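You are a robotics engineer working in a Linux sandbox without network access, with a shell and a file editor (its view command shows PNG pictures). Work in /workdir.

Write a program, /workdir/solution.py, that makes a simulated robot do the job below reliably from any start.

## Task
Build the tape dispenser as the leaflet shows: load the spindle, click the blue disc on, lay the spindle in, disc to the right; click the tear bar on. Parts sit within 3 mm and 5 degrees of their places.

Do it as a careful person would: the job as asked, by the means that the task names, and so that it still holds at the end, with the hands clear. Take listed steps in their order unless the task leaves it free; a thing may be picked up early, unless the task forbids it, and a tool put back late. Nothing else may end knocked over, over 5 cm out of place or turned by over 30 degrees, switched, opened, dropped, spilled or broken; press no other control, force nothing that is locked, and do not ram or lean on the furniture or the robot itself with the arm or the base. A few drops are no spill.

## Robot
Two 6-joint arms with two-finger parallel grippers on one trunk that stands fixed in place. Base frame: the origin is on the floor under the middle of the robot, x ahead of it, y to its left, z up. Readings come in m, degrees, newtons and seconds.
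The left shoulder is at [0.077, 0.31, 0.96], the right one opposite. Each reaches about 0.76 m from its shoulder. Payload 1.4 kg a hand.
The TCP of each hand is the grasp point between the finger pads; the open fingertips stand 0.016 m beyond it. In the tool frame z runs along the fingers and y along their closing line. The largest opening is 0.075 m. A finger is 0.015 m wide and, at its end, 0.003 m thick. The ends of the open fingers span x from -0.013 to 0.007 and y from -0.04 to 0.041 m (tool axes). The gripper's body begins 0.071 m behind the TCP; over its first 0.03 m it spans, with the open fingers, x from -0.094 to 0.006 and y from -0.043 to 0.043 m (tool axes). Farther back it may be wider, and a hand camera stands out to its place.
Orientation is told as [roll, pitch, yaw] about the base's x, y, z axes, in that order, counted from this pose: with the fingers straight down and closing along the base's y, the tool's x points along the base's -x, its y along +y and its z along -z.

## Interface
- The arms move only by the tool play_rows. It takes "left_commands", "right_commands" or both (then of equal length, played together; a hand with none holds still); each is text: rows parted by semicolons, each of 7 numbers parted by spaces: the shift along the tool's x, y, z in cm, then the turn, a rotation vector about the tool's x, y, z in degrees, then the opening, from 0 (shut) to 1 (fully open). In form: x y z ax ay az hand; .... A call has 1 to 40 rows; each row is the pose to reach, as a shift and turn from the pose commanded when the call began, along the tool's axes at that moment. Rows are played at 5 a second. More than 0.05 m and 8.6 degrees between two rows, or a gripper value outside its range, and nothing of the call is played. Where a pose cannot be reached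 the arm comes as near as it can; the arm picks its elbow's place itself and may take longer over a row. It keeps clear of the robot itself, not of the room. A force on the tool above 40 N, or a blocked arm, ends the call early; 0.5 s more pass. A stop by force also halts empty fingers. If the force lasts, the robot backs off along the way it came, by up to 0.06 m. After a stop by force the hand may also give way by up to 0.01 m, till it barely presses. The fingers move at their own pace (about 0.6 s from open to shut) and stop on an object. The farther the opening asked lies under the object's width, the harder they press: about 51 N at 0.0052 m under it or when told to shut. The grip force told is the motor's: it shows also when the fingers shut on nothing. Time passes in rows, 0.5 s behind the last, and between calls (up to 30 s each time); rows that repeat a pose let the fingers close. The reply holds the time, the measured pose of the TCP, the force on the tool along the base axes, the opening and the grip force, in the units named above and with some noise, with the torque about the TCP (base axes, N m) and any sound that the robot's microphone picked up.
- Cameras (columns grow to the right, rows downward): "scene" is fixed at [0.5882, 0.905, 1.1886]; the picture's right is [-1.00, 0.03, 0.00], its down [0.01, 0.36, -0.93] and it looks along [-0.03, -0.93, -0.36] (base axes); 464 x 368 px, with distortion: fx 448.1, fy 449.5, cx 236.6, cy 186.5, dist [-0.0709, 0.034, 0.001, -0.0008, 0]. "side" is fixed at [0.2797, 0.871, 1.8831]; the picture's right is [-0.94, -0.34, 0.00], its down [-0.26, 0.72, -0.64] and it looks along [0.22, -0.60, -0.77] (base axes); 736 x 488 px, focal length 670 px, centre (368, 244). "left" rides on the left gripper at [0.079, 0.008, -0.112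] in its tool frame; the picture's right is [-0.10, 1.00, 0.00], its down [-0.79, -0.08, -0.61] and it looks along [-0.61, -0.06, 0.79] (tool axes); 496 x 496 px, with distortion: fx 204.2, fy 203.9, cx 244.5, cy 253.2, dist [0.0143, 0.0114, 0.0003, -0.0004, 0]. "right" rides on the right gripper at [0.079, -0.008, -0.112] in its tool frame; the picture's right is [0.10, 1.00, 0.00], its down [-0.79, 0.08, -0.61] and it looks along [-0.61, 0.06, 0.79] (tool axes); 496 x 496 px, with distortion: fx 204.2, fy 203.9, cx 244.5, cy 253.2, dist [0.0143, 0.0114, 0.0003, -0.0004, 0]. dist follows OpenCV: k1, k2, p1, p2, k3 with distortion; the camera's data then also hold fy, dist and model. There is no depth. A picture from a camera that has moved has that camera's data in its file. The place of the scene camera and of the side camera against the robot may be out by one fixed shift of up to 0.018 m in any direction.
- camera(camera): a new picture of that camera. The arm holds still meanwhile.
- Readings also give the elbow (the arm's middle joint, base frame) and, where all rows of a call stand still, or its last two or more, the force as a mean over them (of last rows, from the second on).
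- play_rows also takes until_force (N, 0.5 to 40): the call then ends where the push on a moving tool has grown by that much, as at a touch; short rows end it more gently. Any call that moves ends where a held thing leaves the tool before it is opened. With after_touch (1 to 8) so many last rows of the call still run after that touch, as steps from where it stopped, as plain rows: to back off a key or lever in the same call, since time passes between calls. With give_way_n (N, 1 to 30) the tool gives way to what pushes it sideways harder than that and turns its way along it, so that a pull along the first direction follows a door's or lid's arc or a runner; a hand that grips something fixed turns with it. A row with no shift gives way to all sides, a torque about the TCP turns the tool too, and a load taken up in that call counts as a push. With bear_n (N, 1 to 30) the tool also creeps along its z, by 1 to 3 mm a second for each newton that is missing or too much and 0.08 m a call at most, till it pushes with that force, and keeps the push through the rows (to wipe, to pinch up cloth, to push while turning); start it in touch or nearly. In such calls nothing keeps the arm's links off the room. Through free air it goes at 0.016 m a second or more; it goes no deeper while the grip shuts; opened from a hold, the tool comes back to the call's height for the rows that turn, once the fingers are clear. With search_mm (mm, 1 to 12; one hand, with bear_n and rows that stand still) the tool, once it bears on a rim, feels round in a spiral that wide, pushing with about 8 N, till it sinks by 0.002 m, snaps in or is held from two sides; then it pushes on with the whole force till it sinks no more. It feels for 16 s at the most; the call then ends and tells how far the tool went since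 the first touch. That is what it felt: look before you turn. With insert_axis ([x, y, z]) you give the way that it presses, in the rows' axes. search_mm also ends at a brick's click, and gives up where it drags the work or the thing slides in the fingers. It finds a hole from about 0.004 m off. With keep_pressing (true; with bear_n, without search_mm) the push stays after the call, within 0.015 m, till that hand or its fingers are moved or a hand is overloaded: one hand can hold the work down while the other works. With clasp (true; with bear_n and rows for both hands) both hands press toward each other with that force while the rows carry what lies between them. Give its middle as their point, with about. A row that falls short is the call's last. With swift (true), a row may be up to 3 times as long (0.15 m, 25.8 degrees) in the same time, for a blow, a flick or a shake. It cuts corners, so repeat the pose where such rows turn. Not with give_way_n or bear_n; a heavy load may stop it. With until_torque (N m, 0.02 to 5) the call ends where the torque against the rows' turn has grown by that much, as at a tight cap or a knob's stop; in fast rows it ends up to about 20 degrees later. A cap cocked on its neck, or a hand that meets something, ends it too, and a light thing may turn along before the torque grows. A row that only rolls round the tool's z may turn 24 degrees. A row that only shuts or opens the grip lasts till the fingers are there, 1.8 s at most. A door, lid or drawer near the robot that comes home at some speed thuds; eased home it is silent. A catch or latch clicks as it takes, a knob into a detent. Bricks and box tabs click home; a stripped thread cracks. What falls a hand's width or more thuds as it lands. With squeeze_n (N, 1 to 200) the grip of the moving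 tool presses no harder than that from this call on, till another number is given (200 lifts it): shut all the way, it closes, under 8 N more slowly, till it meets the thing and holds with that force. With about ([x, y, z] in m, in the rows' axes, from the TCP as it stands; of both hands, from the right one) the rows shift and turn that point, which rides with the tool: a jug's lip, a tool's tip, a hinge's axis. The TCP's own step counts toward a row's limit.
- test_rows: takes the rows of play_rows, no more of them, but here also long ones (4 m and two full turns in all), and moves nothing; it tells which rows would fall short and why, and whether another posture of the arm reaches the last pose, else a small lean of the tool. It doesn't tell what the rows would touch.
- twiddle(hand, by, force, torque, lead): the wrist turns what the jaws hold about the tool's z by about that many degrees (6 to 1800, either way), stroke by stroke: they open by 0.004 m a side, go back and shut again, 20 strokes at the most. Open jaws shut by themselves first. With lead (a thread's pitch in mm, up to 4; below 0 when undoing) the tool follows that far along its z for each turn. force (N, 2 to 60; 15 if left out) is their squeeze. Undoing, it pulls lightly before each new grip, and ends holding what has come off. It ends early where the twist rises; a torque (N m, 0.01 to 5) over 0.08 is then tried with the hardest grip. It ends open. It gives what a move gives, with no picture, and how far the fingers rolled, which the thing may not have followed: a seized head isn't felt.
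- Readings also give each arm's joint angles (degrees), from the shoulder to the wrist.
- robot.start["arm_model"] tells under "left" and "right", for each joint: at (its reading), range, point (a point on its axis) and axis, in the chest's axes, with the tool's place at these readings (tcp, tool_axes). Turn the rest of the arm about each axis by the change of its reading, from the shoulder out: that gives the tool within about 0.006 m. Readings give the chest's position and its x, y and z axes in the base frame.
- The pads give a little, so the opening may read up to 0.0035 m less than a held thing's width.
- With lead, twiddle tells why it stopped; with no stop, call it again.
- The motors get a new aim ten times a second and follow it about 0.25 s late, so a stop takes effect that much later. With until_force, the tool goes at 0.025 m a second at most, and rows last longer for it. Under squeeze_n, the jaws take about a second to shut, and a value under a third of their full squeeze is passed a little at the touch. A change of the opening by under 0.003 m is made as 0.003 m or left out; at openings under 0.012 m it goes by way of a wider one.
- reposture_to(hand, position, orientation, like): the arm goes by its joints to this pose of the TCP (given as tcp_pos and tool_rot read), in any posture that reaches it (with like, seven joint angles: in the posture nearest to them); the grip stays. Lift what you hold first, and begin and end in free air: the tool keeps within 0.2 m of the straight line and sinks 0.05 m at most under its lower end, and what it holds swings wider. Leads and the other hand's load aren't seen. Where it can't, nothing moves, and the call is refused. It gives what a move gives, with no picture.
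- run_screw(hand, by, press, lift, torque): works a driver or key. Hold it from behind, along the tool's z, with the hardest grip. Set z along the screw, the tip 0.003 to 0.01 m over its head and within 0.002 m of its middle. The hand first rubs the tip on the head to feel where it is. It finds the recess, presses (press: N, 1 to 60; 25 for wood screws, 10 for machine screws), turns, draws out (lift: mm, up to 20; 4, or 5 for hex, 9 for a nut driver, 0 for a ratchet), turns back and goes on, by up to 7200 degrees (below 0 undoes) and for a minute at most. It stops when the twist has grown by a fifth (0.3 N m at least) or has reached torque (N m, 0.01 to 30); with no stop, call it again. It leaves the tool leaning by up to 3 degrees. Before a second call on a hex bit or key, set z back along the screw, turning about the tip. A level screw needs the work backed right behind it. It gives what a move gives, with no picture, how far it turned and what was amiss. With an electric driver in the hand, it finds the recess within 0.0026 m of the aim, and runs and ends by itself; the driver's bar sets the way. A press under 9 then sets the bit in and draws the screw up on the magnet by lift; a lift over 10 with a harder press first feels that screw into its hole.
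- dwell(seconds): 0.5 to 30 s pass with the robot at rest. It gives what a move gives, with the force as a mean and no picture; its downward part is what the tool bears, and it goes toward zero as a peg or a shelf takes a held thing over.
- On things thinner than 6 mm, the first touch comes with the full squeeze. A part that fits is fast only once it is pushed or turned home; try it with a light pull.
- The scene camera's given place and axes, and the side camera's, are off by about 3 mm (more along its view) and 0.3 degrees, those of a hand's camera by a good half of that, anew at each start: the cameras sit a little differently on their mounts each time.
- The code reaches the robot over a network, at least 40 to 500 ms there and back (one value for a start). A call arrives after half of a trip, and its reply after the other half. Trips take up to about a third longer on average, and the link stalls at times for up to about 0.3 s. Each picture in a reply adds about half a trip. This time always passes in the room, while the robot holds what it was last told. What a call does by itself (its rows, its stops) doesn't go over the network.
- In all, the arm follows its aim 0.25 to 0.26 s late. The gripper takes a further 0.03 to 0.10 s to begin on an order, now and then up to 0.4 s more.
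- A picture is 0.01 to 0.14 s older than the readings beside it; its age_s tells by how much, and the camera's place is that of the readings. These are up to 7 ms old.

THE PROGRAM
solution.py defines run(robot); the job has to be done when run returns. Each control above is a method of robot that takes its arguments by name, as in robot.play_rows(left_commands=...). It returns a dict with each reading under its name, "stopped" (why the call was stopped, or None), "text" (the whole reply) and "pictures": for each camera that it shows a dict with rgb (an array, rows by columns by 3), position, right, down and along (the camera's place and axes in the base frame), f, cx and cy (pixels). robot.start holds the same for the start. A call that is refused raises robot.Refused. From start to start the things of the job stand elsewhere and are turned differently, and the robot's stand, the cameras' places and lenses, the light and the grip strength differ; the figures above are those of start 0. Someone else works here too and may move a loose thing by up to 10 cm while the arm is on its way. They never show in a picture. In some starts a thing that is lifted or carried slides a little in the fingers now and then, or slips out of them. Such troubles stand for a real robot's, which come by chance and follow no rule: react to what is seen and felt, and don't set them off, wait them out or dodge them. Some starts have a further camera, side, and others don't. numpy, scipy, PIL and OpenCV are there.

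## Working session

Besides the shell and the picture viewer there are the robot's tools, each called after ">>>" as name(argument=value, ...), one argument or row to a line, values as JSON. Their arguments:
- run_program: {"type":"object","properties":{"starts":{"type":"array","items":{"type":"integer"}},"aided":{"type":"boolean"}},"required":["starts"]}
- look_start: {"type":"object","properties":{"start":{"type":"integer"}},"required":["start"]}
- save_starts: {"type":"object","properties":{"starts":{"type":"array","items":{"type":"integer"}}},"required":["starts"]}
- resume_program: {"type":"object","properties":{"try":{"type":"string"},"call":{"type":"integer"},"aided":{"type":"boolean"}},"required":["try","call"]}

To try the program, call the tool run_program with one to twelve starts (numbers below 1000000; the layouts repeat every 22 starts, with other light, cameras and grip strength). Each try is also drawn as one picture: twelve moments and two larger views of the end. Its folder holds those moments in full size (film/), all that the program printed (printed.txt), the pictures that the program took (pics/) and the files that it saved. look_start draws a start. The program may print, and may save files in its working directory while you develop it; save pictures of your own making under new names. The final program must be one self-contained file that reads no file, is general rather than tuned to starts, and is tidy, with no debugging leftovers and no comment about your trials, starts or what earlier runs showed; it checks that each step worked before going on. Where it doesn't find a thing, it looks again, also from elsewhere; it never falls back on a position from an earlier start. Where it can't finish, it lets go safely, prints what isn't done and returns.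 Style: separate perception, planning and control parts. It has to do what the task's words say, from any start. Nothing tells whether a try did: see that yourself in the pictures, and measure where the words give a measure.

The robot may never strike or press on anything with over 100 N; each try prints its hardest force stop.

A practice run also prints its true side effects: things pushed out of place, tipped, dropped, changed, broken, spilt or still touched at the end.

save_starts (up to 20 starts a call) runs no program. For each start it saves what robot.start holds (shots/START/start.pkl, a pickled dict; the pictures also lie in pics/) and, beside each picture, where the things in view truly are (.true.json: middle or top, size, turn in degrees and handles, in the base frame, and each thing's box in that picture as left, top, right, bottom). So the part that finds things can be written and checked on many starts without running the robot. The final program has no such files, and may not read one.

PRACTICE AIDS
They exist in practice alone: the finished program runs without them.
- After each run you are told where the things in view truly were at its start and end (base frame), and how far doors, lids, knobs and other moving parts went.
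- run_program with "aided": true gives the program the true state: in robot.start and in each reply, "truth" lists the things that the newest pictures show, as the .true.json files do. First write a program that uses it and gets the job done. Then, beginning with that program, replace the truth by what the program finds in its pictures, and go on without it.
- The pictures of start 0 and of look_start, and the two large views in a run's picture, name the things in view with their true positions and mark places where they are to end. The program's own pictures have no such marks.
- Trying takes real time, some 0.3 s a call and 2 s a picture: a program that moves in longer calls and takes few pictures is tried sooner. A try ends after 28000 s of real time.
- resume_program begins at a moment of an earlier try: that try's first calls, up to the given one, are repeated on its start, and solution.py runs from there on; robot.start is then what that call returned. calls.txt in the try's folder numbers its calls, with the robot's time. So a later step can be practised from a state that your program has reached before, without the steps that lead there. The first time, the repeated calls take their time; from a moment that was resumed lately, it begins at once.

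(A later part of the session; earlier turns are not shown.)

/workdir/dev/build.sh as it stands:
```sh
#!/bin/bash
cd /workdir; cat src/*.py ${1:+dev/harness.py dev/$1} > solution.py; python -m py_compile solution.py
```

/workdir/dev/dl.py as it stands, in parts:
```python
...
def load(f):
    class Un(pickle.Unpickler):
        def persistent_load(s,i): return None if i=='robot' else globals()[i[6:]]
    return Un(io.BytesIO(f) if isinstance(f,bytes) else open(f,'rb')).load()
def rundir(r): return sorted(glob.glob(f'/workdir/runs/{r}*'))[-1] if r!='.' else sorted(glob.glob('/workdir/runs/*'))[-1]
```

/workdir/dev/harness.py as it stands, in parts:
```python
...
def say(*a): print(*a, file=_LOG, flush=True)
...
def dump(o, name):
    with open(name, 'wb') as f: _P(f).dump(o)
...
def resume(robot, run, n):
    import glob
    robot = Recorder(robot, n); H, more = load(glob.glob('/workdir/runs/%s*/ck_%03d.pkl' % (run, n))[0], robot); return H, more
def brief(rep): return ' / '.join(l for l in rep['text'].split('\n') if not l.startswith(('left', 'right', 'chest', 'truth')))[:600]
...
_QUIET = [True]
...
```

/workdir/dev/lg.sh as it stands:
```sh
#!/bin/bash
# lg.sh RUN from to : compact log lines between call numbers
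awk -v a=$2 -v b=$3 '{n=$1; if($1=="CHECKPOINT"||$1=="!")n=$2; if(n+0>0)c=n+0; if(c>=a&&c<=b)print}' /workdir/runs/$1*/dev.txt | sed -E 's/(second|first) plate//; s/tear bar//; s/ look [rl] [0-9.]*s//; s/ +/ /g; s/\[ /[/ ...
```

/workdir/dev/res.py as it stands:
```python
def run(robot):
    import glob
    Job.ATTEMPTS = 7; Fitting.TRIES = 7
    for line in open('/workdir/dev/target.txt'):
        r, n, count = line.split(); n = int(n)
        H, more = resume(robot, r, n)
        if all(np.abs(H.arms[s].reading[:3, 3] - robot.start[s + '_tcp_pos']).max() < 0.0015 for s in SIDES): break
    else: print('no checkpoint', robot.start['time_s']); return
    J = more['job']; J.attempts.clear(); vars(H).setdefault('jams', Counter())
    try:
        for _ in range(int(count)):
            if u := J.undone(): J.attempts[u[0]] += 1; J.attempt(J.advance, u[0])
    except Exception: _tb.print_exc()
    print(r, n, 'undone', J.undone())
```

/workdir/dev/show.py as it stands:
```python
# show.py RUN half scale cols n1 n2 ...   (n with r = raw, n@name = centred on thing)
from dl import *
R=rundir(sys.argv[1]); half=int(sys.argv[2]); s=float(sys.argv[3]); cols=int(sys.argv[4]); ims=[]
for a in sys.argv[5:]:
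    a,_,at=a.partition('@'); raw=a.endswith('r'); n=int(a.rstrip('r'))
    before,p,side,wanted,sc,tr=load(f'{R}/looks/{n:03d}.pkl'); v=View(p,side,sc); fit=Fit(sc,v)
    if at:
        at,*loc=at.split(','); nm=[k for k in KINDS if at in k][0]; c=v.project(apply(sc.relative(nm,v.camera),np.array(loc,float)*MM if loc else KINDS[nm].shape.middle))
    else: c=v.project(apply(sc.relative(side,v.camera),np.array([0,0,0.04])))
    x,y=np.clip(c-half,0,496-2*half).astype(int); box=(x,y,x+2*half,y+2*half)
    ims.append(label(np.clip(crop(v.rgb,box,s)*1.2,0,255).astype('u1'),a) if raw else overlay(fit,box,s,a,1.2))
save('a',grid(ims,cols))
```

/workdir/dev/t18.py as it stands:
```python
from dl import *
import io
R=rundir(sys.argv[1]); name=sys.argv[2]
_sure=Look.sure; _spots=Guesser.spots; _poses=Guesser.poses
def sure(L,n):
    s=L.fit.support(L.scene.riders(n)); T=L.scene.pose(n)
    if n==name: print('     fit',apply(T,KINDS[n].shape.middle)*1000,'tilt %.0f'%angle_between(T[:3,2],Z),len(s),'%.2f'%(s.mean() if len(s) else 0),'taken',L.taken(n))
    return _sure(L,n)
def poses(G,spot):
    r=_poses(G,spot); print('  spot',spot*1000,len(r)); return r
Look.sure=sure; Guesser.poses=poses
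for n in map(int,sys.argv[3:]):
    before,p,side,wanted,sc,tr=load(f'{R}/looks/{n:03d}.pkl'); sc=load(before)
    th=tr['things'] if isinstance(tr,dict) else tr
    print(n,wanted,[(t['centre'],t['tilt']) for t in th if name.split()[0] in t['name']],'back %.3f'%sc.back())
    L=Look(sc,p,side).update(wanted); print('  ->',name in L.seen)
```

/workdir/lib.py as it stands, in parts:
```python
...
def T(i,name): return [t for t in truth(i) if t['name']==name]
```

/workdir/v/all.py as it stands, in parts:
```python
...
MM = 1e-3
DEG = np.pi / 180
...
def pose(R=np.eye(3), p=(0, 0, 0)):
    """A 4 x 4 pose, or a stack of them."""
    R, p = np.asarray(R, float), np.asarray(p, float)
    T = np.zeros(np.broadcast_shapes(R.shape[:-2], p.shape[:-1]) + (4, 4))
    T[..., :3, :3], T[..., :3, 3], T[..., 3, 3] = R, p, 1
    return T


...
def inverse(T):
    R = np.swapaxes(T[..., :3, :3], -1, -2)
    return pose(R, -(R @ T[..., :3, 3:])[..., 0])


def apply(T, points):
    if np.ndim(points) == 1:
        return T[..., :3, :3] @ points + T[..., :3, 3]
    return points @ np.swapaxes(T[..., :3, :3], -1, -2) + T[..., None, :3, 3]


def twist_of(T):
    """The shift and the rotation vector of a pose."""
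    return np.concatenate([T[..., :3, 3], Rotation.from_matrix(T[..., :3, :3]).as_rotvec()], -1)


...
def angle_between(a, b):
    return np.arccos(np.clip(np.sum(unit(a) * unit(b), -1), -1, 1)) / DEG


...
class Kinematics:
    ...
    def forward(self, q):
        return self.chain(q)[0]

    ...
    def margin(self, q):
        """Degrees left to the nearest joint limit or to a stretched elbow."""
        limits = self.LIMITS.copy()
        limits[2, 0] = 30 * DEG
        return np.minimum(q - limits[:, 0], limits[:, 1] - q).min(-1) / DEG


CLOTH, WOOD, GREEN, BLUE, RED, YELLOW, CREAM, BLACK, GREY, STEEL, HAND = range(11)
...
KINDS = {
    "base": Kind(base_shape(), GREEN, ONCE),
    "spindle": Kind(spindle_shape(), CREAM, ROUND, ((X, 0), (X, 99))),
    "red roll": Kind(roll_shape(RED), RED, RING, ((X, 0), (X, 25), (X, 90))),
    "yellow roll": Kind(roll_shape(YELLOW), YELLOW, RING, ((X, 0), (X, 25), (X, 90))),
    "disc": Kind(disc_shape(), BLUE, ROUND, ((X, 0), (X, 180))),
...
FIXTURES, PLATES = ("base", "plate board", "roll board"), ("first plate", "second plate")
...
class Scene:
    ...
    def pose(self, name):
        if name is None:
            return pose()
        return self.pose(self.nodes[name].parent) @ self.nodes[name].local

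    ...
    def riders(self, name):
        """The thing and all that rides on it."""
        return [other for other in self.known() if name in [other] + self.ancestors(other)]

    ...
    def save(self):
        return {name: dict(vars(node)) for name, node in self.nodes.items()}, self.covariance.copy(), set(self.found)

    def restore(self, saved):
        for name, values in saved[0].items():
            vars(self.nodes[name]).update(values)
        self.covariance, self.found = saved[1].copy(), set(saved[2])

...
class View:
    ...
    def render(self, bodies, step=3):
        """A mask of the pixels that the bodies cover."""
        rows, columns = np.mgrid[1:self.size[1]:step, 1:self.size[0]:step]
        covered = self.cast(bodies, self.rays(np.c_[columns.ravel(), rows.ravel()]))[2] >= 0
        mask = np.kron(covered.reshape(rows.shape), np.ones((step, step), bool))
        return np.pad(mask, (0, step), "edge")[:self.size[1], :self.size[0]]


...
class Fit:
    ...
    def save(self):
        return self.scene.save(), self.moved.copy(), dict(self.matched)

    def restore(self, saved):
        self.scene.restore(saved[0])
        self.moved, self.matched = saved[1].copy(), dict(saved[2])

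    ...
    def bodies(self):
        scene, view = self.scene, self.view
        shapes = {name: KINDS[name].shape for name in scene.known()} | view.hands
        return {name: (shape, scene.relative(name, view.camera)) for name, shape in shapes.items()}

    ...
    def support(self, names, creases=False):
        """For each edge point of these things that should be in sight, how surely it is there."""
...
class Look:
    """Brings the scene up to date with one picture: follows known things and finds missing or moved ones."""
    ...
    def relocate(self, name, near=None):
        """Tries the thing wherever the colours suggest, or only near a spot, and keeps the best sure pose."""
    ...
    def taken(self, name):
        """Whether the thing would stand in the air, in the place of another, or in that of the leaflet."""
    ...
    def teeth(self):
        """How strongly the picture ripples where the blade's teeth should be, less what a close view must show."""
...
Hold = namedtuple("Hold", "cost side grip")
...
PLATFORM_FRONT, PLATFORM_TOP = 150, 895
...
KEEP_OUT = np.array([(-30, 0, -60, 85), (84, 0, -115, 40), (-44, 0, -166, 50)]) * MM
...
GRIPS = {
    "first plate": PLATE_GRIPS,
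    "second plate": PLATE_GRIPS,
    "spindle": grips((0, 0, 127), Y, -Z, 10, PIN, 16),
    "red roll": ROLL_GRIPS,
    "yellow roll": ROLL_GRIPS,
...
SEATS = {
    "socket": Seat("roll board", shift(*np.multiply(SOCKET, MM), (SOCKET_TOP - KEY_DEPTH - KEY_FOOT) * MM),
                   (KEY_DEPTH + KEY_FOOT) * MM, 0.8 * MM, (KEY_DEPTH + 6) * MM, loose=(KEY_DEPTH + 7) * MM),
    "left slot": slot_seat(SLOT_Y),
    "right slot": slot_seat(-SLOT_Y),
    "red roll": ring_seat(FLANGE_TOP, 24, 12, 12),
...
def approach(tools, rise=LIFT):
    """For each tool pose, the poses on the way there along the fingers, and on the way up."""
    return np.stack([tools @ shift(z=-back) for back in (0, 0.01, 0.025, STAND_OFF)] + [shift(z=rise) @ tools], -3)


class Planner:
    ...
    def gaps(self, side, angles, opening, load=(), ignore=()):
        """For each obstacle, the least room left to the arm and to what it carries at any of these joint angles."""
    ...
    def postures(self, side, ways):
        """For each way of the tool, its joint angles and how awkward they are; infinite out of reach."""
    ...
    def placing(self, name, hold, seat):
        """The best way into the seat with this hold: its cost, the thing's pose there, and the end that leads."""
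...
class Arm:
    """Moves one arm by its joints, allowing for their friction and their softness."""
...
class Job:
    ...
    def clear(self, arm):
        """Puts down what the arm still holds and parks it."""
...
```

```bash
cd /workdir && export OMP_NUM_THREADS=1 OPENBLAS_NUM_THREADS=1; grep -n "tear bar" runs/042_start51/dev.txt | head -3 | cut -c1-140; dev/lg.sh 042_start51 246 286 130; sed -n '255,270p' runs/042_start51/calls.txt | cut -c1-60 | tr '\n' ';'; cd dev; rm -f ../v/a.png; python show.py 042_start51 110 1.5 4 $(ls ../runs/042_start51/looks | grep pkl | awk -F. '$1>=246 && $1<=275 {printf "%d@bar ", $1}' | cut -d' ' -f1-4) $(ls ../runs/042_start51/looks | grep pkl | awk -F. '$1>=246 && $1<=275 {printf "%dr@bar ", $1}' | cut -d' ' -f1-4)
```

```text
7: 22 look r 1.4s tear bar 41/0.84  true-est [1.9 6.6 2.6] low 750 tilt 10/11
175:PLAN tear bar right cost 6.5 pitch 10 w 70 
176:250 look r 1.4s tear bar 70/0.64  true-est [2.9 7.2 1.8] low 750 tilt 10/11
246 spindle 208/0.67 te [-2.2 9.7 2.7] low 777 tilt 90/90
INSPECT spindle [0.3 -0.1 -0.9] 0
CHECKPOINT 246 STEP ridge #0 t=1079s
PLAN right cost 6.5 pitch 10 w 70 
250 70/0.64 te [2.9 7.2 1.8] low 750 tilt 10/11
252 84/0.69 te [2.7 7.3 1.8] low 750 tilt 10/10
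SETBACK the fingers didn't close on the 
CHECKPOINT 261 STEP ridge #1 t=1131s
PLAN right cost 6.7 pitch 10 w 70 
SETBACK the right arm doesn't get there
CHECKPOINT 268 STEP ridge #2 t=1163s
PLAN right cost 6.7 pitch 10 w 70 
SETBACK the right arm doesn't get there
CHECKPOINT 277 STEP ridge #3 t=1195s
PLAN right cost 6.7 pitch 10 w 70 
SETBACK the right arm doesn't get there
CHECKPOINT 286 STEP ridge #4 t=1227s
PLAN right cost 6.7 pitch 10 w 70 
SETBACK the right arm doesn't get there
255 580.5 s play_rows;256 582.9 s play_rows;257 584.9 s play_rows;258 586.8 s play_rows;259 589.4 s play_rows;260 591.5 s play_rows;261 594.7 s play_rows;262 597.5 s play_rows;263 602.8 s play_rows;264 604.0 s play_rows;265 606.0 s play_rows;266 612.2 s play_rows;267 618.4 s play_rows;268 624.3 s play_rows;269 626.4 s play_rows;270 627.9 s play_rows;
```

View /workdir/v/a.png

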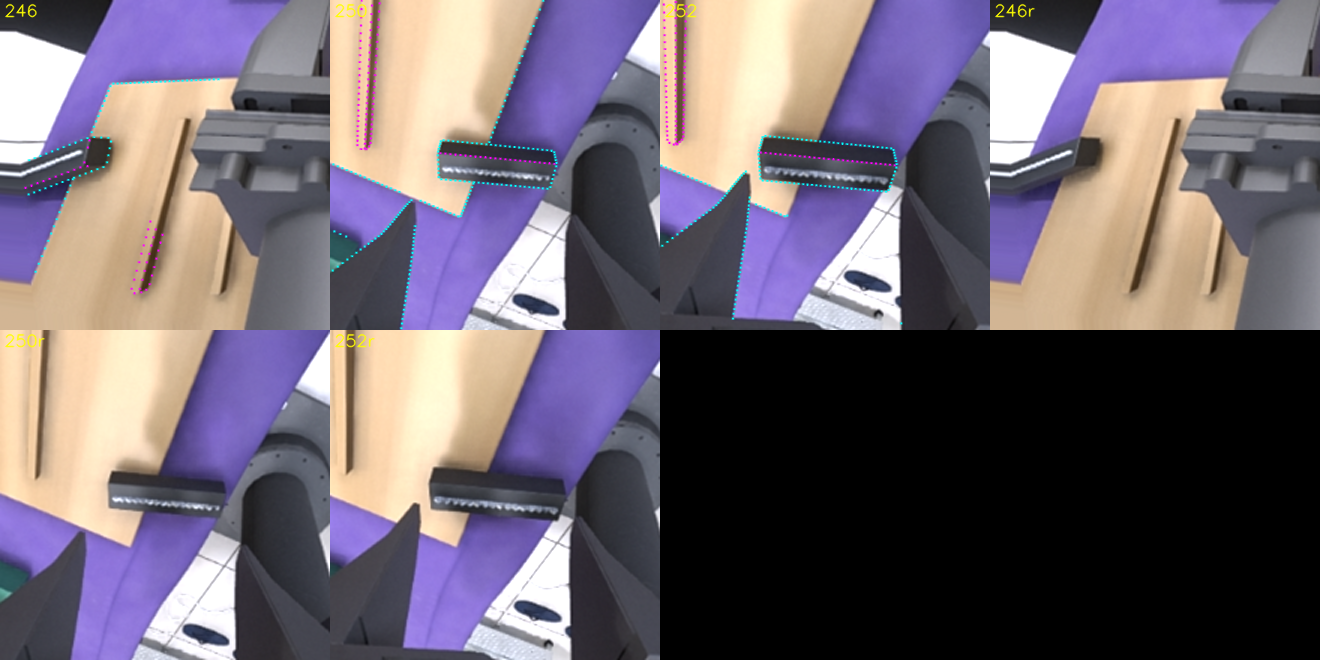

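```bash
cd /workdir && cat > dev/target.txt <<'EOF'
042_start51 246 2
EOF
cat > dev/loud.py <<'EOF'
_QUIET[0] = False
_play = Arm.play
def _dev_play(arm, commands, **k):
    rep = _play(arm, commands, **k); t = brief(rep)
    say('    ', arm.robot.n, 'q', arm.angles / DEG, 'cmd', arm.command / DEG, t[t.find('/') + 1:][:200] if 'short' in t or 'near' in t or 'itself' in t else '')
    return rep
Arm.play = _dev_play
EOF
cat dev/loud.py dev/res.py > dev/resl.py; dev/build.sh resl.py
```

```text
(no output)
```

>>> resume_program(
  try="042_start51",
  call=246,
  aided=true,
)

```text
start 51: the program ran to its end; ended at 623 s after 22 calls; force stops 0; side effects: td bar on the floor; picture: runs/043_start51/film.png
truly, at the start (base frame, m): dispenser base middle [0.484, -0.054, 0.798], turned -94.0 degrees; side plate middle [0.485, -0.242, 0.804], turned -90.0 degrees; side plate middle [0.485, -0.298, 0.804], turned -90.0 degrees; tape spindle middle [0.39, 0.1, 0.827], turned -90.0 degrees; red tape roll middle [0.349, 0.226, 0.775], turned -27.0 degrees; yellow tape roll middle [0.526, 0.284, 0.773], turned 114.0 degrees; spacer ring middle [0.515, 0.1, 0.771], turned -90.0 degrees; blue end disc middle [0.393, -0.228, 0.773], turned -4.0 degrees; tear bar middle [0.286, -0.253, 0.764], turned 15.0 degrees; side plate board middle [0.415, -0.27, 0.762], turned -90.0 degrees; tape roll board middle [0.45, 0.16, 0.772], turned -90.0 degrees
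truly, at the end (base frame, m): 
Setback: the fingers didn't close on the tear bar
Setback: the right arm doesn't get there
042_start51 246 undone ['ridge']
```

```bash
cd /workdir && dev/lg.sh 043 246 290 170 | tail -42
```

```text
CHECKPOINT 246 STEP ridge #0 t=934s
PLAN right cost 6.5 pitch 10 w 70 
 249 q [15.5 -11.2 150.5 30.1 8.6 -87.6] cmd [16. -11.5 150.3 29.9 8. -87.9] 
249 move r at [273.2 -267.1 831.3] miss [1.1 -2.4 0.1 -0.9 -0.3 -0.6] F [0.1 -0.9 -0.4] w 74.8
250 70/0.67 te [2.9 7.2 1.9] low 750 tilt 10/11
 251 q [16.1 -3.2 153.9 18.7 8.6 -87.6] cmd [16.7 -3.2 153.7 18.5 7.8 -87. ] 
251 move r at [276.7 -264.5 798.5] miss [0.7 -1. 0.3 -0.6 -0.1 -0.5] F [0.1 -0.8 1.7] w 74.8
252 84/0.73 te [2.8 7.3 1.8] low 750 tilt 10/10
 253 q [15.8 -3.2 153.6 18.5 8.4 -87.5] cmd [15.7 -3.1 153. 19.5 7.9 -87.2] 
253 move r at [280. -265.2 799.7] miss [-2.3 -0.7 -0.8 -0.1 0.5 0. ] F [-0.3 0.7 -2. ] w 74.8
 254 q [15.8 -3.2 154. 19. 8.4 -87.6] cmd [15.7 -3.1 153.6 19.7 7.9 -87.5] 
254 move r at [275.6 -266.6 798.1] miss [2.1 0.7 0.8 0.1 -0.3 -0. ] F [0.5 0.2 -1.2] w 74.8
 255 q [15.7 -3. 153. 19.1 8.4 -87.6] cmd [15.7 -3. 152.9 18.9 8.5 -87.3] 
255 move r at [281.4 -265.4 801. ] miss [-3.7 -0.5 -2.1 -0.1 0.3 0.1] F [-2. 0.2 0.7] w 74.8
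 256 q [17. 3. 155. 10.3 7.8 -86.9] cmd [17.2 3.3 154.7 11.1 7.8 -86.3] 
256 move r at [284.6 -261. 779.5] miss [-3.9 -0.9 -2.1 0.2 1.2 -0.4] F [0.5 -1.1 3.3] w 74.8
 257 q [16.7 3.3 154.4 10.8 9.4 -86.9] cmd [16.5 3.5 154.5 12.2 11. -86.2] 
257 move r at [284.9 -257.1 779.1] miss [-4.2 -4.8 -1.6 -1.2 0.5 -0.4] F [-1.3 -0.6 2.8] w 74.8
 258 q [16.4 3.1 154.8 10.5 9.1 -86.9] cmd [16.5 3. 154.8 12.5 7.9 -86.2] 
258 move r at [284.5 -259.4 778.8] miss [-3.8 -2.5 -1.4 -1. 0.8 -0. ] F [2.9 1.7 1.4] w 74.8
 259 q [16.4 2.8 154.8 8.1 8.4 -87.3] cmd [16.5 3. 154.8 12.5 7.9 -86.2] 
SETBACK the fingers didn't close on the 
 260 q [16.4 3.1 155. 11.6 8.2 -86.4] cmd [16.5 3. 154.8 12.5 7.9 -86.2] 
 261 q [14.2 -11.3 151.2 31.5 9.7 -88.4] cmd [14.1 -11.7 150.8 32.4 10.5 -89. ] 
261 move r at [264.2 -271.4 827.7] miss [7. -2.2 3.2 -0.8 -1.7 0. ] F [-0.1 0.7 -2.5] w 26.3
CHECKPOINT 261 STEP ridge #1 t=986s
PLAN right cost 6.7 pitch 10 w 70 
 ! 262 {'heard': 'thud, thud'}
 262 q [14.2 -17.9 145. 45.5 9.9 -88.6] cmd [14.2 -17.8 144.4 46.2 10.5 -88.7] 
262 move r at [257.3 -272.2 868.2] miss [6.7 0.9 2.3 0.1 -1.3 -0.2] F [0.1 0. -2.1] w 26.3
 264 q [13.2 -17.5 144.9 44.7 0.9 -13.9] cmd [11.7 -16.9 144.2 42.2 -11.4 89.1] 
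264 move r at [218. -278.4 866.9] miss [50.3 27.7 2.8 10.8 -9.8 -103.4] F [0. -0.1 -1. ] w 75.0
SETBACK the right arm doesn't get there
 265 q [13.2 -17.6 145. 44.6 0.9 -13.9] cmd [11.7 -16.9 144.2 42.2 -11.4 89.1] 
 268 q [11.5 -15.6 141.7 55.7 -4.9 -117.1] cmd [13. -23.7 135.4 60.9 0.1 -14.1] 
268 move r at [259.4 -320.1 882.1] miss [-48.7 39.8 39.3 11.7 -9.4 -101.3] F [-1.5 -0.8 -1.8] w 75.0
```

```bash
cd /workdir/dev && export OMP_NUM_THREADS=1 OPENBLAS_NUM_THREADS=1; cat > t22.py <<'EOF'
from dl import *
class Job: pass
def ck(run,n):
    H,more=load(f'{rundir(run)}/ck_{n:03d}.pkl'); return H
if __name__=='__main__':
  for run,n in (('042_start51',246),('042_start85',258)):
    H=ck(run,n); sc=H.scene; P=H.planner; name='tear bar'; T=sc.pose(name)
    print(run,'bar',T[:3,3]*1000,'y axis',T[:3,1],'z',T[:3,2])
    for g in GRIPS[name]:
        pitch=angle_between(g.tool[:3,2],-Z)
        if g.tool[0,1]+g.tool[1,1]<0: continue
        out=[]
        for tool in KINDS[name].symmetry@g.tool:
            w=approach((T@tool)[None]); q,s=P.postures('right',w); gaps=P.gaps('right',q[0],g.opening)
            beyond = np.maximum(apply(w, KEEP_OUT[:, :3])[..., ::2] - (PLATFORM_FRONT * MM, PLATFORM_TOP * MM), 0); room = (np.linalg.norm(beyond, axis=-1) - KEEP_OUT[:, 3]).min()
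            k=min(gaps,key=gaps.get); out.append((float(s[0]),'m%.0f room %.0f %s %.1f'%(sc.kinematics['right'].margin(q[0]).min(),room*1000,k,gaps[k]*1000),sc.kinematics['right'].margin(q[0]).min()))
        b=max(out,key=lambda o:o[2])
        if pitch<55: print('  w%.0f p%.0f'%(g.width*1000,pitch),'strain %.1f'%b[0],b[1],'| place %.1f'%P.placing(name,Hold(0,'right',g),SEATS['ridge'])[0])
EOF
python t22.py
```

```text
042_start51 bar [ 284.52 -260.16  754.64] y axis [-0.96 -0.23 -0.18] z [-0.18 -0.    0.98]
  w18 p50 strain inf m-59 room 70 plate board 2.8 | place 1.4
  w18 p40 strain inf m-12 room -40 robot -86.5 | place 1.0
  w18 p30 strain inf m-1 room -40 robot -68.4 | place 0.6
  w18 p20 strain inf m10 room -40 robot -40.8 | place 0.4
  w18 p10 strain inf m21 room -35 robot -22.7 | place 0.2
  w18 p0 strain inf m32 room -14 robot -1.0 | place 1.2
  w18 p10 strain 1.0 m42 room 10 plate board 3.3 | place inf
  w18 p20 strain 0.0 m37 room 33 plate board 3.1 | place inf
  w18 p30 strain 0.0 m25 room 58 plate board 3.0 | place inf
  w18 p40 strain 0.7 m14 room 85 plate board 2.9 | place inf
  w18 p50 strain inf m1 room 111 plate board 2.8 | place inf
  w70 p50 strain inf m-23 room 43 table -0.5 | place 2.0
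  w70 p40 strain inf m-9 room 39 table 0.2 | place 1.5
  w70 p30 strain 10.8 m5 room 33 table 1.0 | place 1.3
  w70 p20 strain 1.1 m18 room 27 table 2.0 | place 1.2
  w70 p10 strain 0.6 m21 room 22 tear bar 2.5 | place 1.1
  w70 p0 strain 0.6 m22 room 17 tear bar 2.5 | place 2.8
  w70 p10 strain 0.9 m25 room 13 tear bar 2.5 | place inf
  w70 p20 strain 0.5 m29 room 44 table 2.0 | place inf
  w70 p30 strain 0.5 m36 room 51 table 1.0 | place inf
  w70 p40 strain 1.9 m42 room 9 table -0.2 | place inf
  w70 p50 strain 1.8 m33 room 10 table -17.4 | place inf
042_start85 bar [ 604.62 -398.92  745.23] y axis [-0.97  0.24 -0.02] z [-0.09 -0.28  0.95]
  w18 p50 strain inf m59 room 220 plate board -25.3 | place 2.1
  w18 p40 strain 0.1 m60 room 230 leaflet -11.7 | place 1.5
  w18 p30 strain 0.5 m43 room 245 leaflet -13.1 | place 1.1
  w18 p20 strain 1.0 m17 room 266 leaflet -29.3 | place 0.7
  w18 p10 strain inf m-16 room 290 leaflet -34.9 | place 0.5
  w18 p0 strain inf m-16 room 319 table -15.0 | place 0.3
  w18 p10 strain inf m-16 room 344 table -15.4 | place 0.8
  w18 p20 strain inf m-16 room 367 table -13.0 | place 1.7
  w18 p30 strain inf m-20 room 393 plate board -8.0 | place 1.4
  w18 p40 strain inf m-28 room 419 plate board -6.3 | place 1.6
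  w18 p50 strain inf m-35 room 441 plate board -4.3 | place 2.0
  w70 p50 strain inf m-16 room 371 leaflet -28.0 | place 5.7
  w70 p40 strain inf m-16 room 345 table -21.8 | place 1.2
  w70 p30 strain inf m-16 room 349 leaflet -15.0 | place 1.1
  w70 p20 strain inf m-16 room 354 leaflet -21.8 | place 1.1
  w70 p10 strain inf m-16 room 359 leaflet -27.1 | place 1.1
  w70 p0 strain inf m-16 room 365 leaflet -32.5 | place 1.1
  w70 p10 strain inf m-16 room 370 leaflet -35.5 | place 10.2
  w70 p20 strain inf m-16 room 376 leaflet -36.1 | place inf
  w70 p30 strain inf m-16 room 379 leaflet -34.2 | place inf
  w70 p40 strain inf m-16 room 382 leaflet -30.3 | place inf
  w70 p50 strain inf m-16 room 384 leaflet -23.5 | place inf
```

```bash
cd /workdir/dev && export OMP_NUM_THREADS=1 OPENBLAS_NUM_THREADS=1; cat > t23.py <<'EOF'
from dl import *
R=rundir(sys.argv[1]); last=None
for f in sorted(glob.glob(R+'/looks/*.pkl')):
    b,p,side,wanted,sc,tr=load(f); n=int(f[-7:-4]); name=sys.argv[2]
    if name in sc.found:
        T=sc.pose(name); L=Look(sc,p,side); s=L.fit.support([name])
        if name in wanted or last is None or np.linalg.norm(T[:3,3]-last)>0.01: print(n,side,np.round(T[:3,3]*1000),len(s),'%.2f'%(s.mean() if len(s) else 0),'teeth %.3f'%L.teeth() if name=='tear bar' and len(s) else '')
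        last=T[:3,3]
    elif name in wanted: print(n,side,'not found')
EOF
python t23.py 042_start85 "tear bar" | head -16; rm -f ../v/a.png; python show.py 042_start85 80 2 4 $(ls ../runs/042_start85/looks | grep pkl | awk -F. '$1<=23 {printf "%dr@bar ", $1}' | cut -d' ' -f2,6,7) 258r@bar
```

```text
5 left not found
8 right not found
11 left not found
14 right not found
17 left not found
20 right [ 601. -405.  761.] 35 0.58 teeth 0.003
22 right [ 612. -402.  742.] 57 0.39 teeth 0.005
256 right [ 605. -399.  745.] 66 0.40 teeth 0.005
260 right [ 605. -399.  746.] 65 0.36 teeth 0.008
264 right [ 604. -399.  744.] 39 0.61 teeth 0.010
268 right [ 605. -399.  745.] 65 0.38 teeth 0.010
272 right [ 602. -400.  745.] 68 0.38 teeth -0.032
277 right [ 601. -398.  744.] 65 0.36 teeth 0.008
281 right [ 601. -398.  744.] 66 0.45 teeth 0.005Traceback (most recent call last):
  File "/workdir/dev/show.py", line 6, in <module>
    before,p,side,wanted,sc,tr=load(f'{R}/looks/{n:03d}.pkl'); v=View(p,side,sc); fit=Fit(sc,v)
                               ~~~~^^^^^^^^^^^^^^^^^^^^^^^^^^
  File "/workdir/dev/dl.py", line 36, in load
    return Un(io.BytesIO(f) if isinstance(f,bytes) else open(f,'rb')).load()
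                                                        ~~~~^^^^^^^^
FileNotFoundError: [Errno 2] No such file or directory: '/workdir/runs/042_start85/looks/258.pkl'
```

View /workdir/v/a.png

```text
The path /workdir/v/a.png does not exist. Please provide a valid path.
```

```bash
cd /workdir/dev && export OMP_NUM_THREADS=1 OPENBLAS_NUM_THREADS=1; rm -f ../v/a.png; python show.py 042_start85 248 0.8 3 8r 14r 20 && cp ../v/a.png ../v/b.png; python t18.py 042_start85 "tear bar" 8 14 20 2>&1 | sed 's/np.float64//g' | cut -c1-110 | grep -v "  0$" | head -40
```

```text
8 ('base', 'spindle', 'red roll', 'yellow roll', 'disc', 'roll board', 'plate board', 'first plate', 'second p
  spot [ 352.74 -325.25    0.  ] 2
  spot [ 331.4  -399.94    0.  ] 2
  spot [ 374.08 -122.51    0.  ] 0
  spot [ 416.76 -367.93    0.  ] 2
  spot [ 410.25 -299.75    0.  ] 2
  spot [ 575.87 -536.34    0.  ] 3
  spot [ 642.84 -428.99    0.  ] 4
     fit [ 594.23 -404.59  765.28] tilt 89 23 0.42 taken False
     fit [ 631.46 -423.78  764.79] tilt 91 17 0.34 taken True
     fit [ 631.   -427.2   768.44] tilt 88 10 0.50 taken True
     fit [ 628.35 -426.01  761.37] tilt 2 20 0.25 taken True
  spot [630.36 394.48   0.  ] 0
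  spot [ 268.53 -341.65    0.  ] 3
     fit [ 237.14 -329.59  766.38] tilt 1 14 0.84 taken False
     fit [ 229.25 -323.63  785.06] tilt 86 11 0.78 taken False
     fit [ 235.54 -328.1   766.75] tilt 90 11 0.72 taken False
  spot [674.03 382.01   0.  ] 0
  -> False
14 ('base', 'spindle', 'red roll', 'yellow roll', 'disc', 'roll board', 'plate board', 'first plate', 'second 
  spot [ 518.07 -466.42    0.  ] 4
     fit [ 506.2  -446.27  775.97] tilt 1 28 0.20 taken False
     fit [ 507.71 -449.89  771.53] tilt 92 25 0.18 taken False
     fit [ 503.22 -443.86  774.92] tilt 87 28 0.24 taken False
     fit [ 513.21 -450.3   772.61] tilt 2 22 0.10 taken False
  spot [524.31 413.2    0.  ] 4
     fit [521.95 417.88 770.06] tilt 2 7 0.34 taken False
     fit [513.09 412.96 766.09] tilt 90 6 0.10 taken False
     fit [512.46 418.91 759.15] tilt 86 14 0.26 taken False
     fit [507.52 410.93 761.04] tilt 12 9 0.59 taken False
  spot [605.41 513.02   0.  ] 4
     fit [607.91 538.86 762.37] tilt 1 12 0.23 taken False
     fit [609.85 537.07 762.8 ] tilt 89 8 0.25 taken False
     fit [607.29 541.59 763.65] tilt 90 12 0.17 taken False
     fit [624.7  522.24 761.32] tilt 90 16 0.17 taken True
  spot [ 642.84 -422.75    0.  ] 4
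     fit [ 564.97 -408.77  754.88] tilt 91 17 0.22 taken False
     fit [ 564.99 -407.88  754.85] tilt 92 26 0.21 taken False
     fit [ 597.98 -405.46  769.78] tilt 5 26 0.14 taken False
     fit [ 643.36 -401.47  770.03] tilt 89 26 0.38 taken True
```

View /workdir/v/a.png

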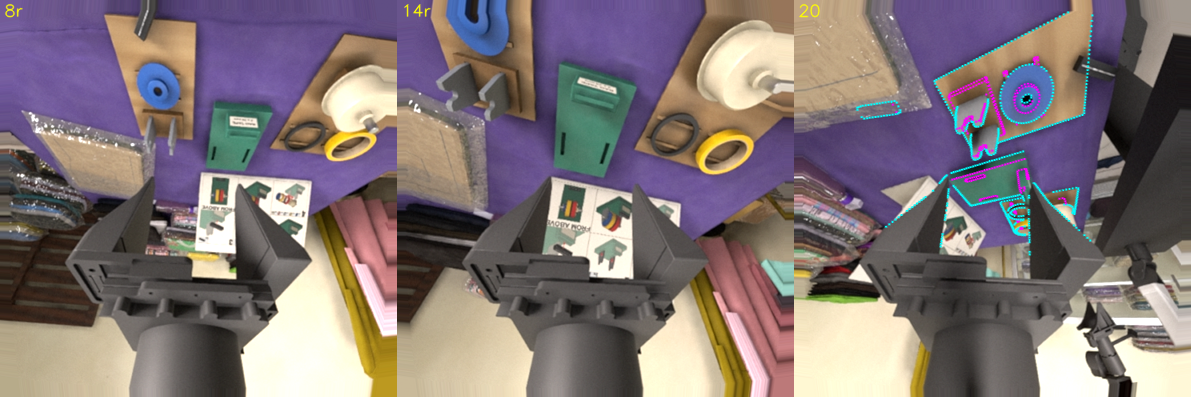

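```bash
cd /workdir/dev && export OMP_NUM_THREADS=1 OPENBLAS_NUM_THREADS=1; cat > t24.py <<'EOF'
from dl import *
from multiprocessing import Pool
rec=[]; _sure=Look.sure
def shade(L,name):
    v=L.view; B=L.fit.bodies(); m=v.render([B[name]],2)&~v.hidden
    g=np.log(v.rgb[...,1].clip(0)+6); cloth=np.median(g[v.colours[...,CLOTH]>0.5])
    return (np.percentile(g[m],25)-cloth, np.median(g[m])-cloth) if m.sum()>5 else (9,9)
def sure(L,n):
    s=L.fit.support(L.scene.riders(n)); r=_sure(L,n)
    if len(s)>=12 and s.sum()>0.4*(len(s)+5) and not L.taken(n): rec.append((n,apply(L.scene.pose(n),KINDS[n].shape.middle),len(s),s.sum()/(len(s)+5),*shade(L,n)))
    return False
def one(f):
    b,p,side,wanted,sc,tr=load(f); th=tr['things'] if isinstance(tr,dict) else tr
    if not set(FIXTURES)&sc.found: return []
    first=load(sorted(glob.glob(f[:-7]+'*.pkl'))[0]); rec.clear(); L=Look(sc,p,side); Look.sure=sure
    for n in ('tear bar','spacer'):
        sv=L.fit.save(); sc.found.discard(n); L.relocate(n); L.fit.restore(sv)
    Look.sure=_sure; W={'tear bar':'tear bar','spacer':'spacer ring'}
    return [(f[14:-4].replace('/looks',''),n,any(t['name']==W[n] and np.linalg.norm(t['centre']-m)<0.04 for t in th),*r,m) for n,m,*r in rec]
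fs=[f for R in sorted(glob.glob('/workdir/runs/04[12]*')+glob.glob('/workdir/runs/03[04]_*')) for f in sorted(glob.glob(R+'/looks/*.pkl'))[:8]]
with Pool(2) as P: r=[x for y in P.map(one,fs,4) for x in y]
pickle.dump(r,open('/workdir/v/fp.pkl','wb'))
for n in ('tear bar','spacer'):
    T=np.array([x[3:7] for x in r if x[1]==n and x[2] and x[3]>=20 and x[4]>0.5]); print(n,len(T),'true p25 shade',np.percentile(T[:,2],[5,50,90,97,100]),'median',np.percentile(T[:,3],[5,50,90,97,100]))
    F=[x for x in r if x[1]==n and not x[2]]
    for x in sorted(F,key=lambda x:-x[4])[:9]: print('  ',x[0],x[3],'%.2f %.2f %.2f'%x[4:7],np.round(x[7]*1000))
EOF
time python t24.py
```

```text
tear bar 616 true p25 shade [-1.03 -0.47 -0.09 -0.01  0.15] median [-0.56 -0.22  0.05  0.12  0.34]
   042_start56/026 16 0.62 0.25 0.30 [ 598. -290.  768.]
   042_start56/026 14 0.62 0.25 0.29 [ 597. -296.  767.]
   042_start56/026 15 0.61 0.25 0.30 [ 593. -290.  768.]
   041_start72/024 31 0.59 0.15 0.23 [ 608. -304.  765.]
   042_start96/023 19 0.59 0.14 0.24 [ 585. -476.  765.]
   042_start56/026 17 0.59 0.25 0.30 [ 599. -290.  767.]
   042_start96/023 19 0.59 0.14 0.24 [ 586. -476.  764.]
   041_start72/024 31 0.59 0.15 0.23 [ 606. -304.  765.]
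   034_start33/026 28 0.58 0.34 0.39 [ 615. -344.  767.]
spacer 430 true p25 shade [-0.92 -0.65 -0.39 -0.31 -0.19] median [-0.5  -0.31 -0.16 -0.09  0.33]
   042_start56/026 26 0.73 0.24 0.30 [ 570. -278.  779.]
   041_start67/022 18 0.70 0.26 0.31 [ 501. -294.  790.]
   042_start44/022 23 0.69 0.28 0.34 [ 528. -352.  798.]
   030_start38/026 19 0.67 0.21 0.26 [ 542. -285.  787.]
   041_start60/011 23 0.64 0.27 0.33 [ 620. -503.  786.]
   030_start23/022 16 0.64 0.19 0.24 [ 509. -295.  789.]
   041_start64/014 26 0.54 -0.38 -0.32 [428. 384. 784.]
   034_start62/017 13 0.54 -0.05 0.11 [444. -73. 783.]
   030_start42/014 24 0.54 -0.39 -0.35 [428. 383. 784.]
real	2m18.791s
user	4m25.556s
sys	0m5.948s
```

```bash
cd /workdir && cat > dev/x2.py <<'EOF'
def run(robot):
    H, more = resume(robot, '042_start51', 246); arm = H.arms['right']; K = arm.kinematics; rng = np.random.default_rng(1); out = []
    def test(q):
        tw = twist_of(inverse(K.forward(arm.command)) @ K.forward(q)); row = np.r_[tw[:3] * 100, tw[3:] / DEG, 1]
        return robot.test_rows(right_commands=' '.join('%.4f' % v for v in row))['text']
    say(test(np.array([13.2, -17.5, 144.9, 44.7, 0.9, 0]) * DEG)[:600])
    n = 0
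    while n < 260:
        q = np.array([rng.uniform(-20, 50), rng.uniform(-45, 25), rng.uniform(125, 168), rng.uniform(-10, 80), rng.uniform(-35, 35), rng.uniform(-70, 70)]) * DEG
        T = K.forward(q); w = T[None, None]
        beyond = np.maximum(apply(T, KEEP_OUT[:, :3])[..., ::2] - (PLATFORM_FRONT * MM, PLATFORM_TOP * MM), 0)
        c = apply(T, KEEP_OUT[1, :3]); r = np.linalg.norm((c - K.root)[:2])
        if (np.linalg.norm(beyond, axis=-1) - KEEP_OUT[:, 3]).min() < 0.005 or T[2, 3] < 0.755 or not 0.06 < r < 0.17 or T[2, 2] > -0.5: continue
        n += 1; out.append((q, test(q)))
    _pickle.dump((out, K.root), open('probe.pkl', 'wb'))
EOF
dev/build.sh x2.py
```

```text
(no output)
```

>>> resume_program(
  try="042_start51",
  call=246,
  aided=true,
)

```text
start 51: the program ran to its end; ended at 671 s after 261 calls; force stops 0; side effects: none; picture: runs/044_start51/film.png
truly, at the start (base frame, m): dispenser base middle [0.484, -0.054, 0.798], turned -94.0 degrees; side plate middle [0.485, -0.242, 0.804], turned -90.0 degrees; side plate middle [0.485, -0.298, 0.804], turned -90.0 degrees; tape spindle middle [0.39, 0.1, 0.827], turned -90.0 degrees; red tape roll middle [0.349, 0.226, 0.775], turned -27.0 degrees; yellow tape roll middle [0.526, 0.284, 0.773], turned 114.0 degrees; spacer ring middle [0.515, 0.1, 0.771], turned -90.0 degrees; blue end disc middle [0.393, -0.228, 0.773], turned -4.0 degrees; tear bar middle [0.286, -0.253, 0.764], turned 15.0 degrees; side plate board middle [0.415, -0.27, 0.762], turned -90.0 degrees; tape roll board middle [0.45, 0.16, 0.772], turned -90.0 degrees
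truly, at the end (base frame, m): dispenser base middle [0.484, -0.054, 0.798], turned -94.0 degrees; side plate middle [0.515, -0.105, 0.809], turned -94.0 degrees; side plate middle [0.522, -0.007, 0.808], turned -94.0 degrees; tape spindle middle [0.518, -0.057, 0.838], turned 176.0 degrees; red tape roll middle [0.52, -0.04, 0.837], turned 176.0 degrees; yellow tape roll middle [0.518, -0.074, 0.837], turned -4.0 degrees; spacer ring middle [0.519, -0.057, 0.837], turned 176.0 degrees; blue end disc middle [0.516, -0.094, 0.838], turned 176.0 degrees; tear bar middle [0.286, -0.253, 0.764], turned 15.0 degrees; side plate board middle [0.415, -0.27, 0.762], turned -90.0 degrees; tape roll board middle [0.45, 0.16, 0.772], turned -90.0 degrees; tape dispenser leaflet middle [0.776, 0.125, 0.883], turned -100.0 degrees; bagged beige trousers middle [0.702, -0.523, 0.779], turned -103.0 degrees; folded sarong middle [0.703, -0.524, 0.759], turned -103.0 degrees; open laundry bag middle [0.715, -0.527, 0.771]
```

```bash
cd /workdir && head -c 700 runs/044*/dev.txt; python - <<'EOF'
import pickle,glob,re,collections
out,root=pickle.load(open(glob.glob('/workdir/runs/044*/probe.pkl')[0],'rb'))
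c=collections.Counter(re.sub(r'[-\d.]+','#',t)[:170] for q,t in out)
for k,v in c.most_common(8): print(v,k)
EOF
```

```text
right hand would fall short: row 1 (row 1: the arm would meet the robot's body; short by 0.015 m and 7.0 degrees; no clear posture reaches the last pose from here; it does with the tool turned by [-13.0, 8.0, -1.0] degrees about the base axes)
154 every row is in reach
100 right hand would fall short: row # (row #: joint # at its end (# is at the shoulder); short by # m and # degrees; another posture of the arm reaches the last pose)
5 right hand would fall short: row # (row #: the arm would meet the robot's body; short by # m and # degrees; no clear posture reaches the last pose from here; it does with
1 right hand would fall short: row # (row #: joint # at its end (# is at the shoulder); short by # m and # degrees; no clear posture reaches the last pose from here; it doe
```

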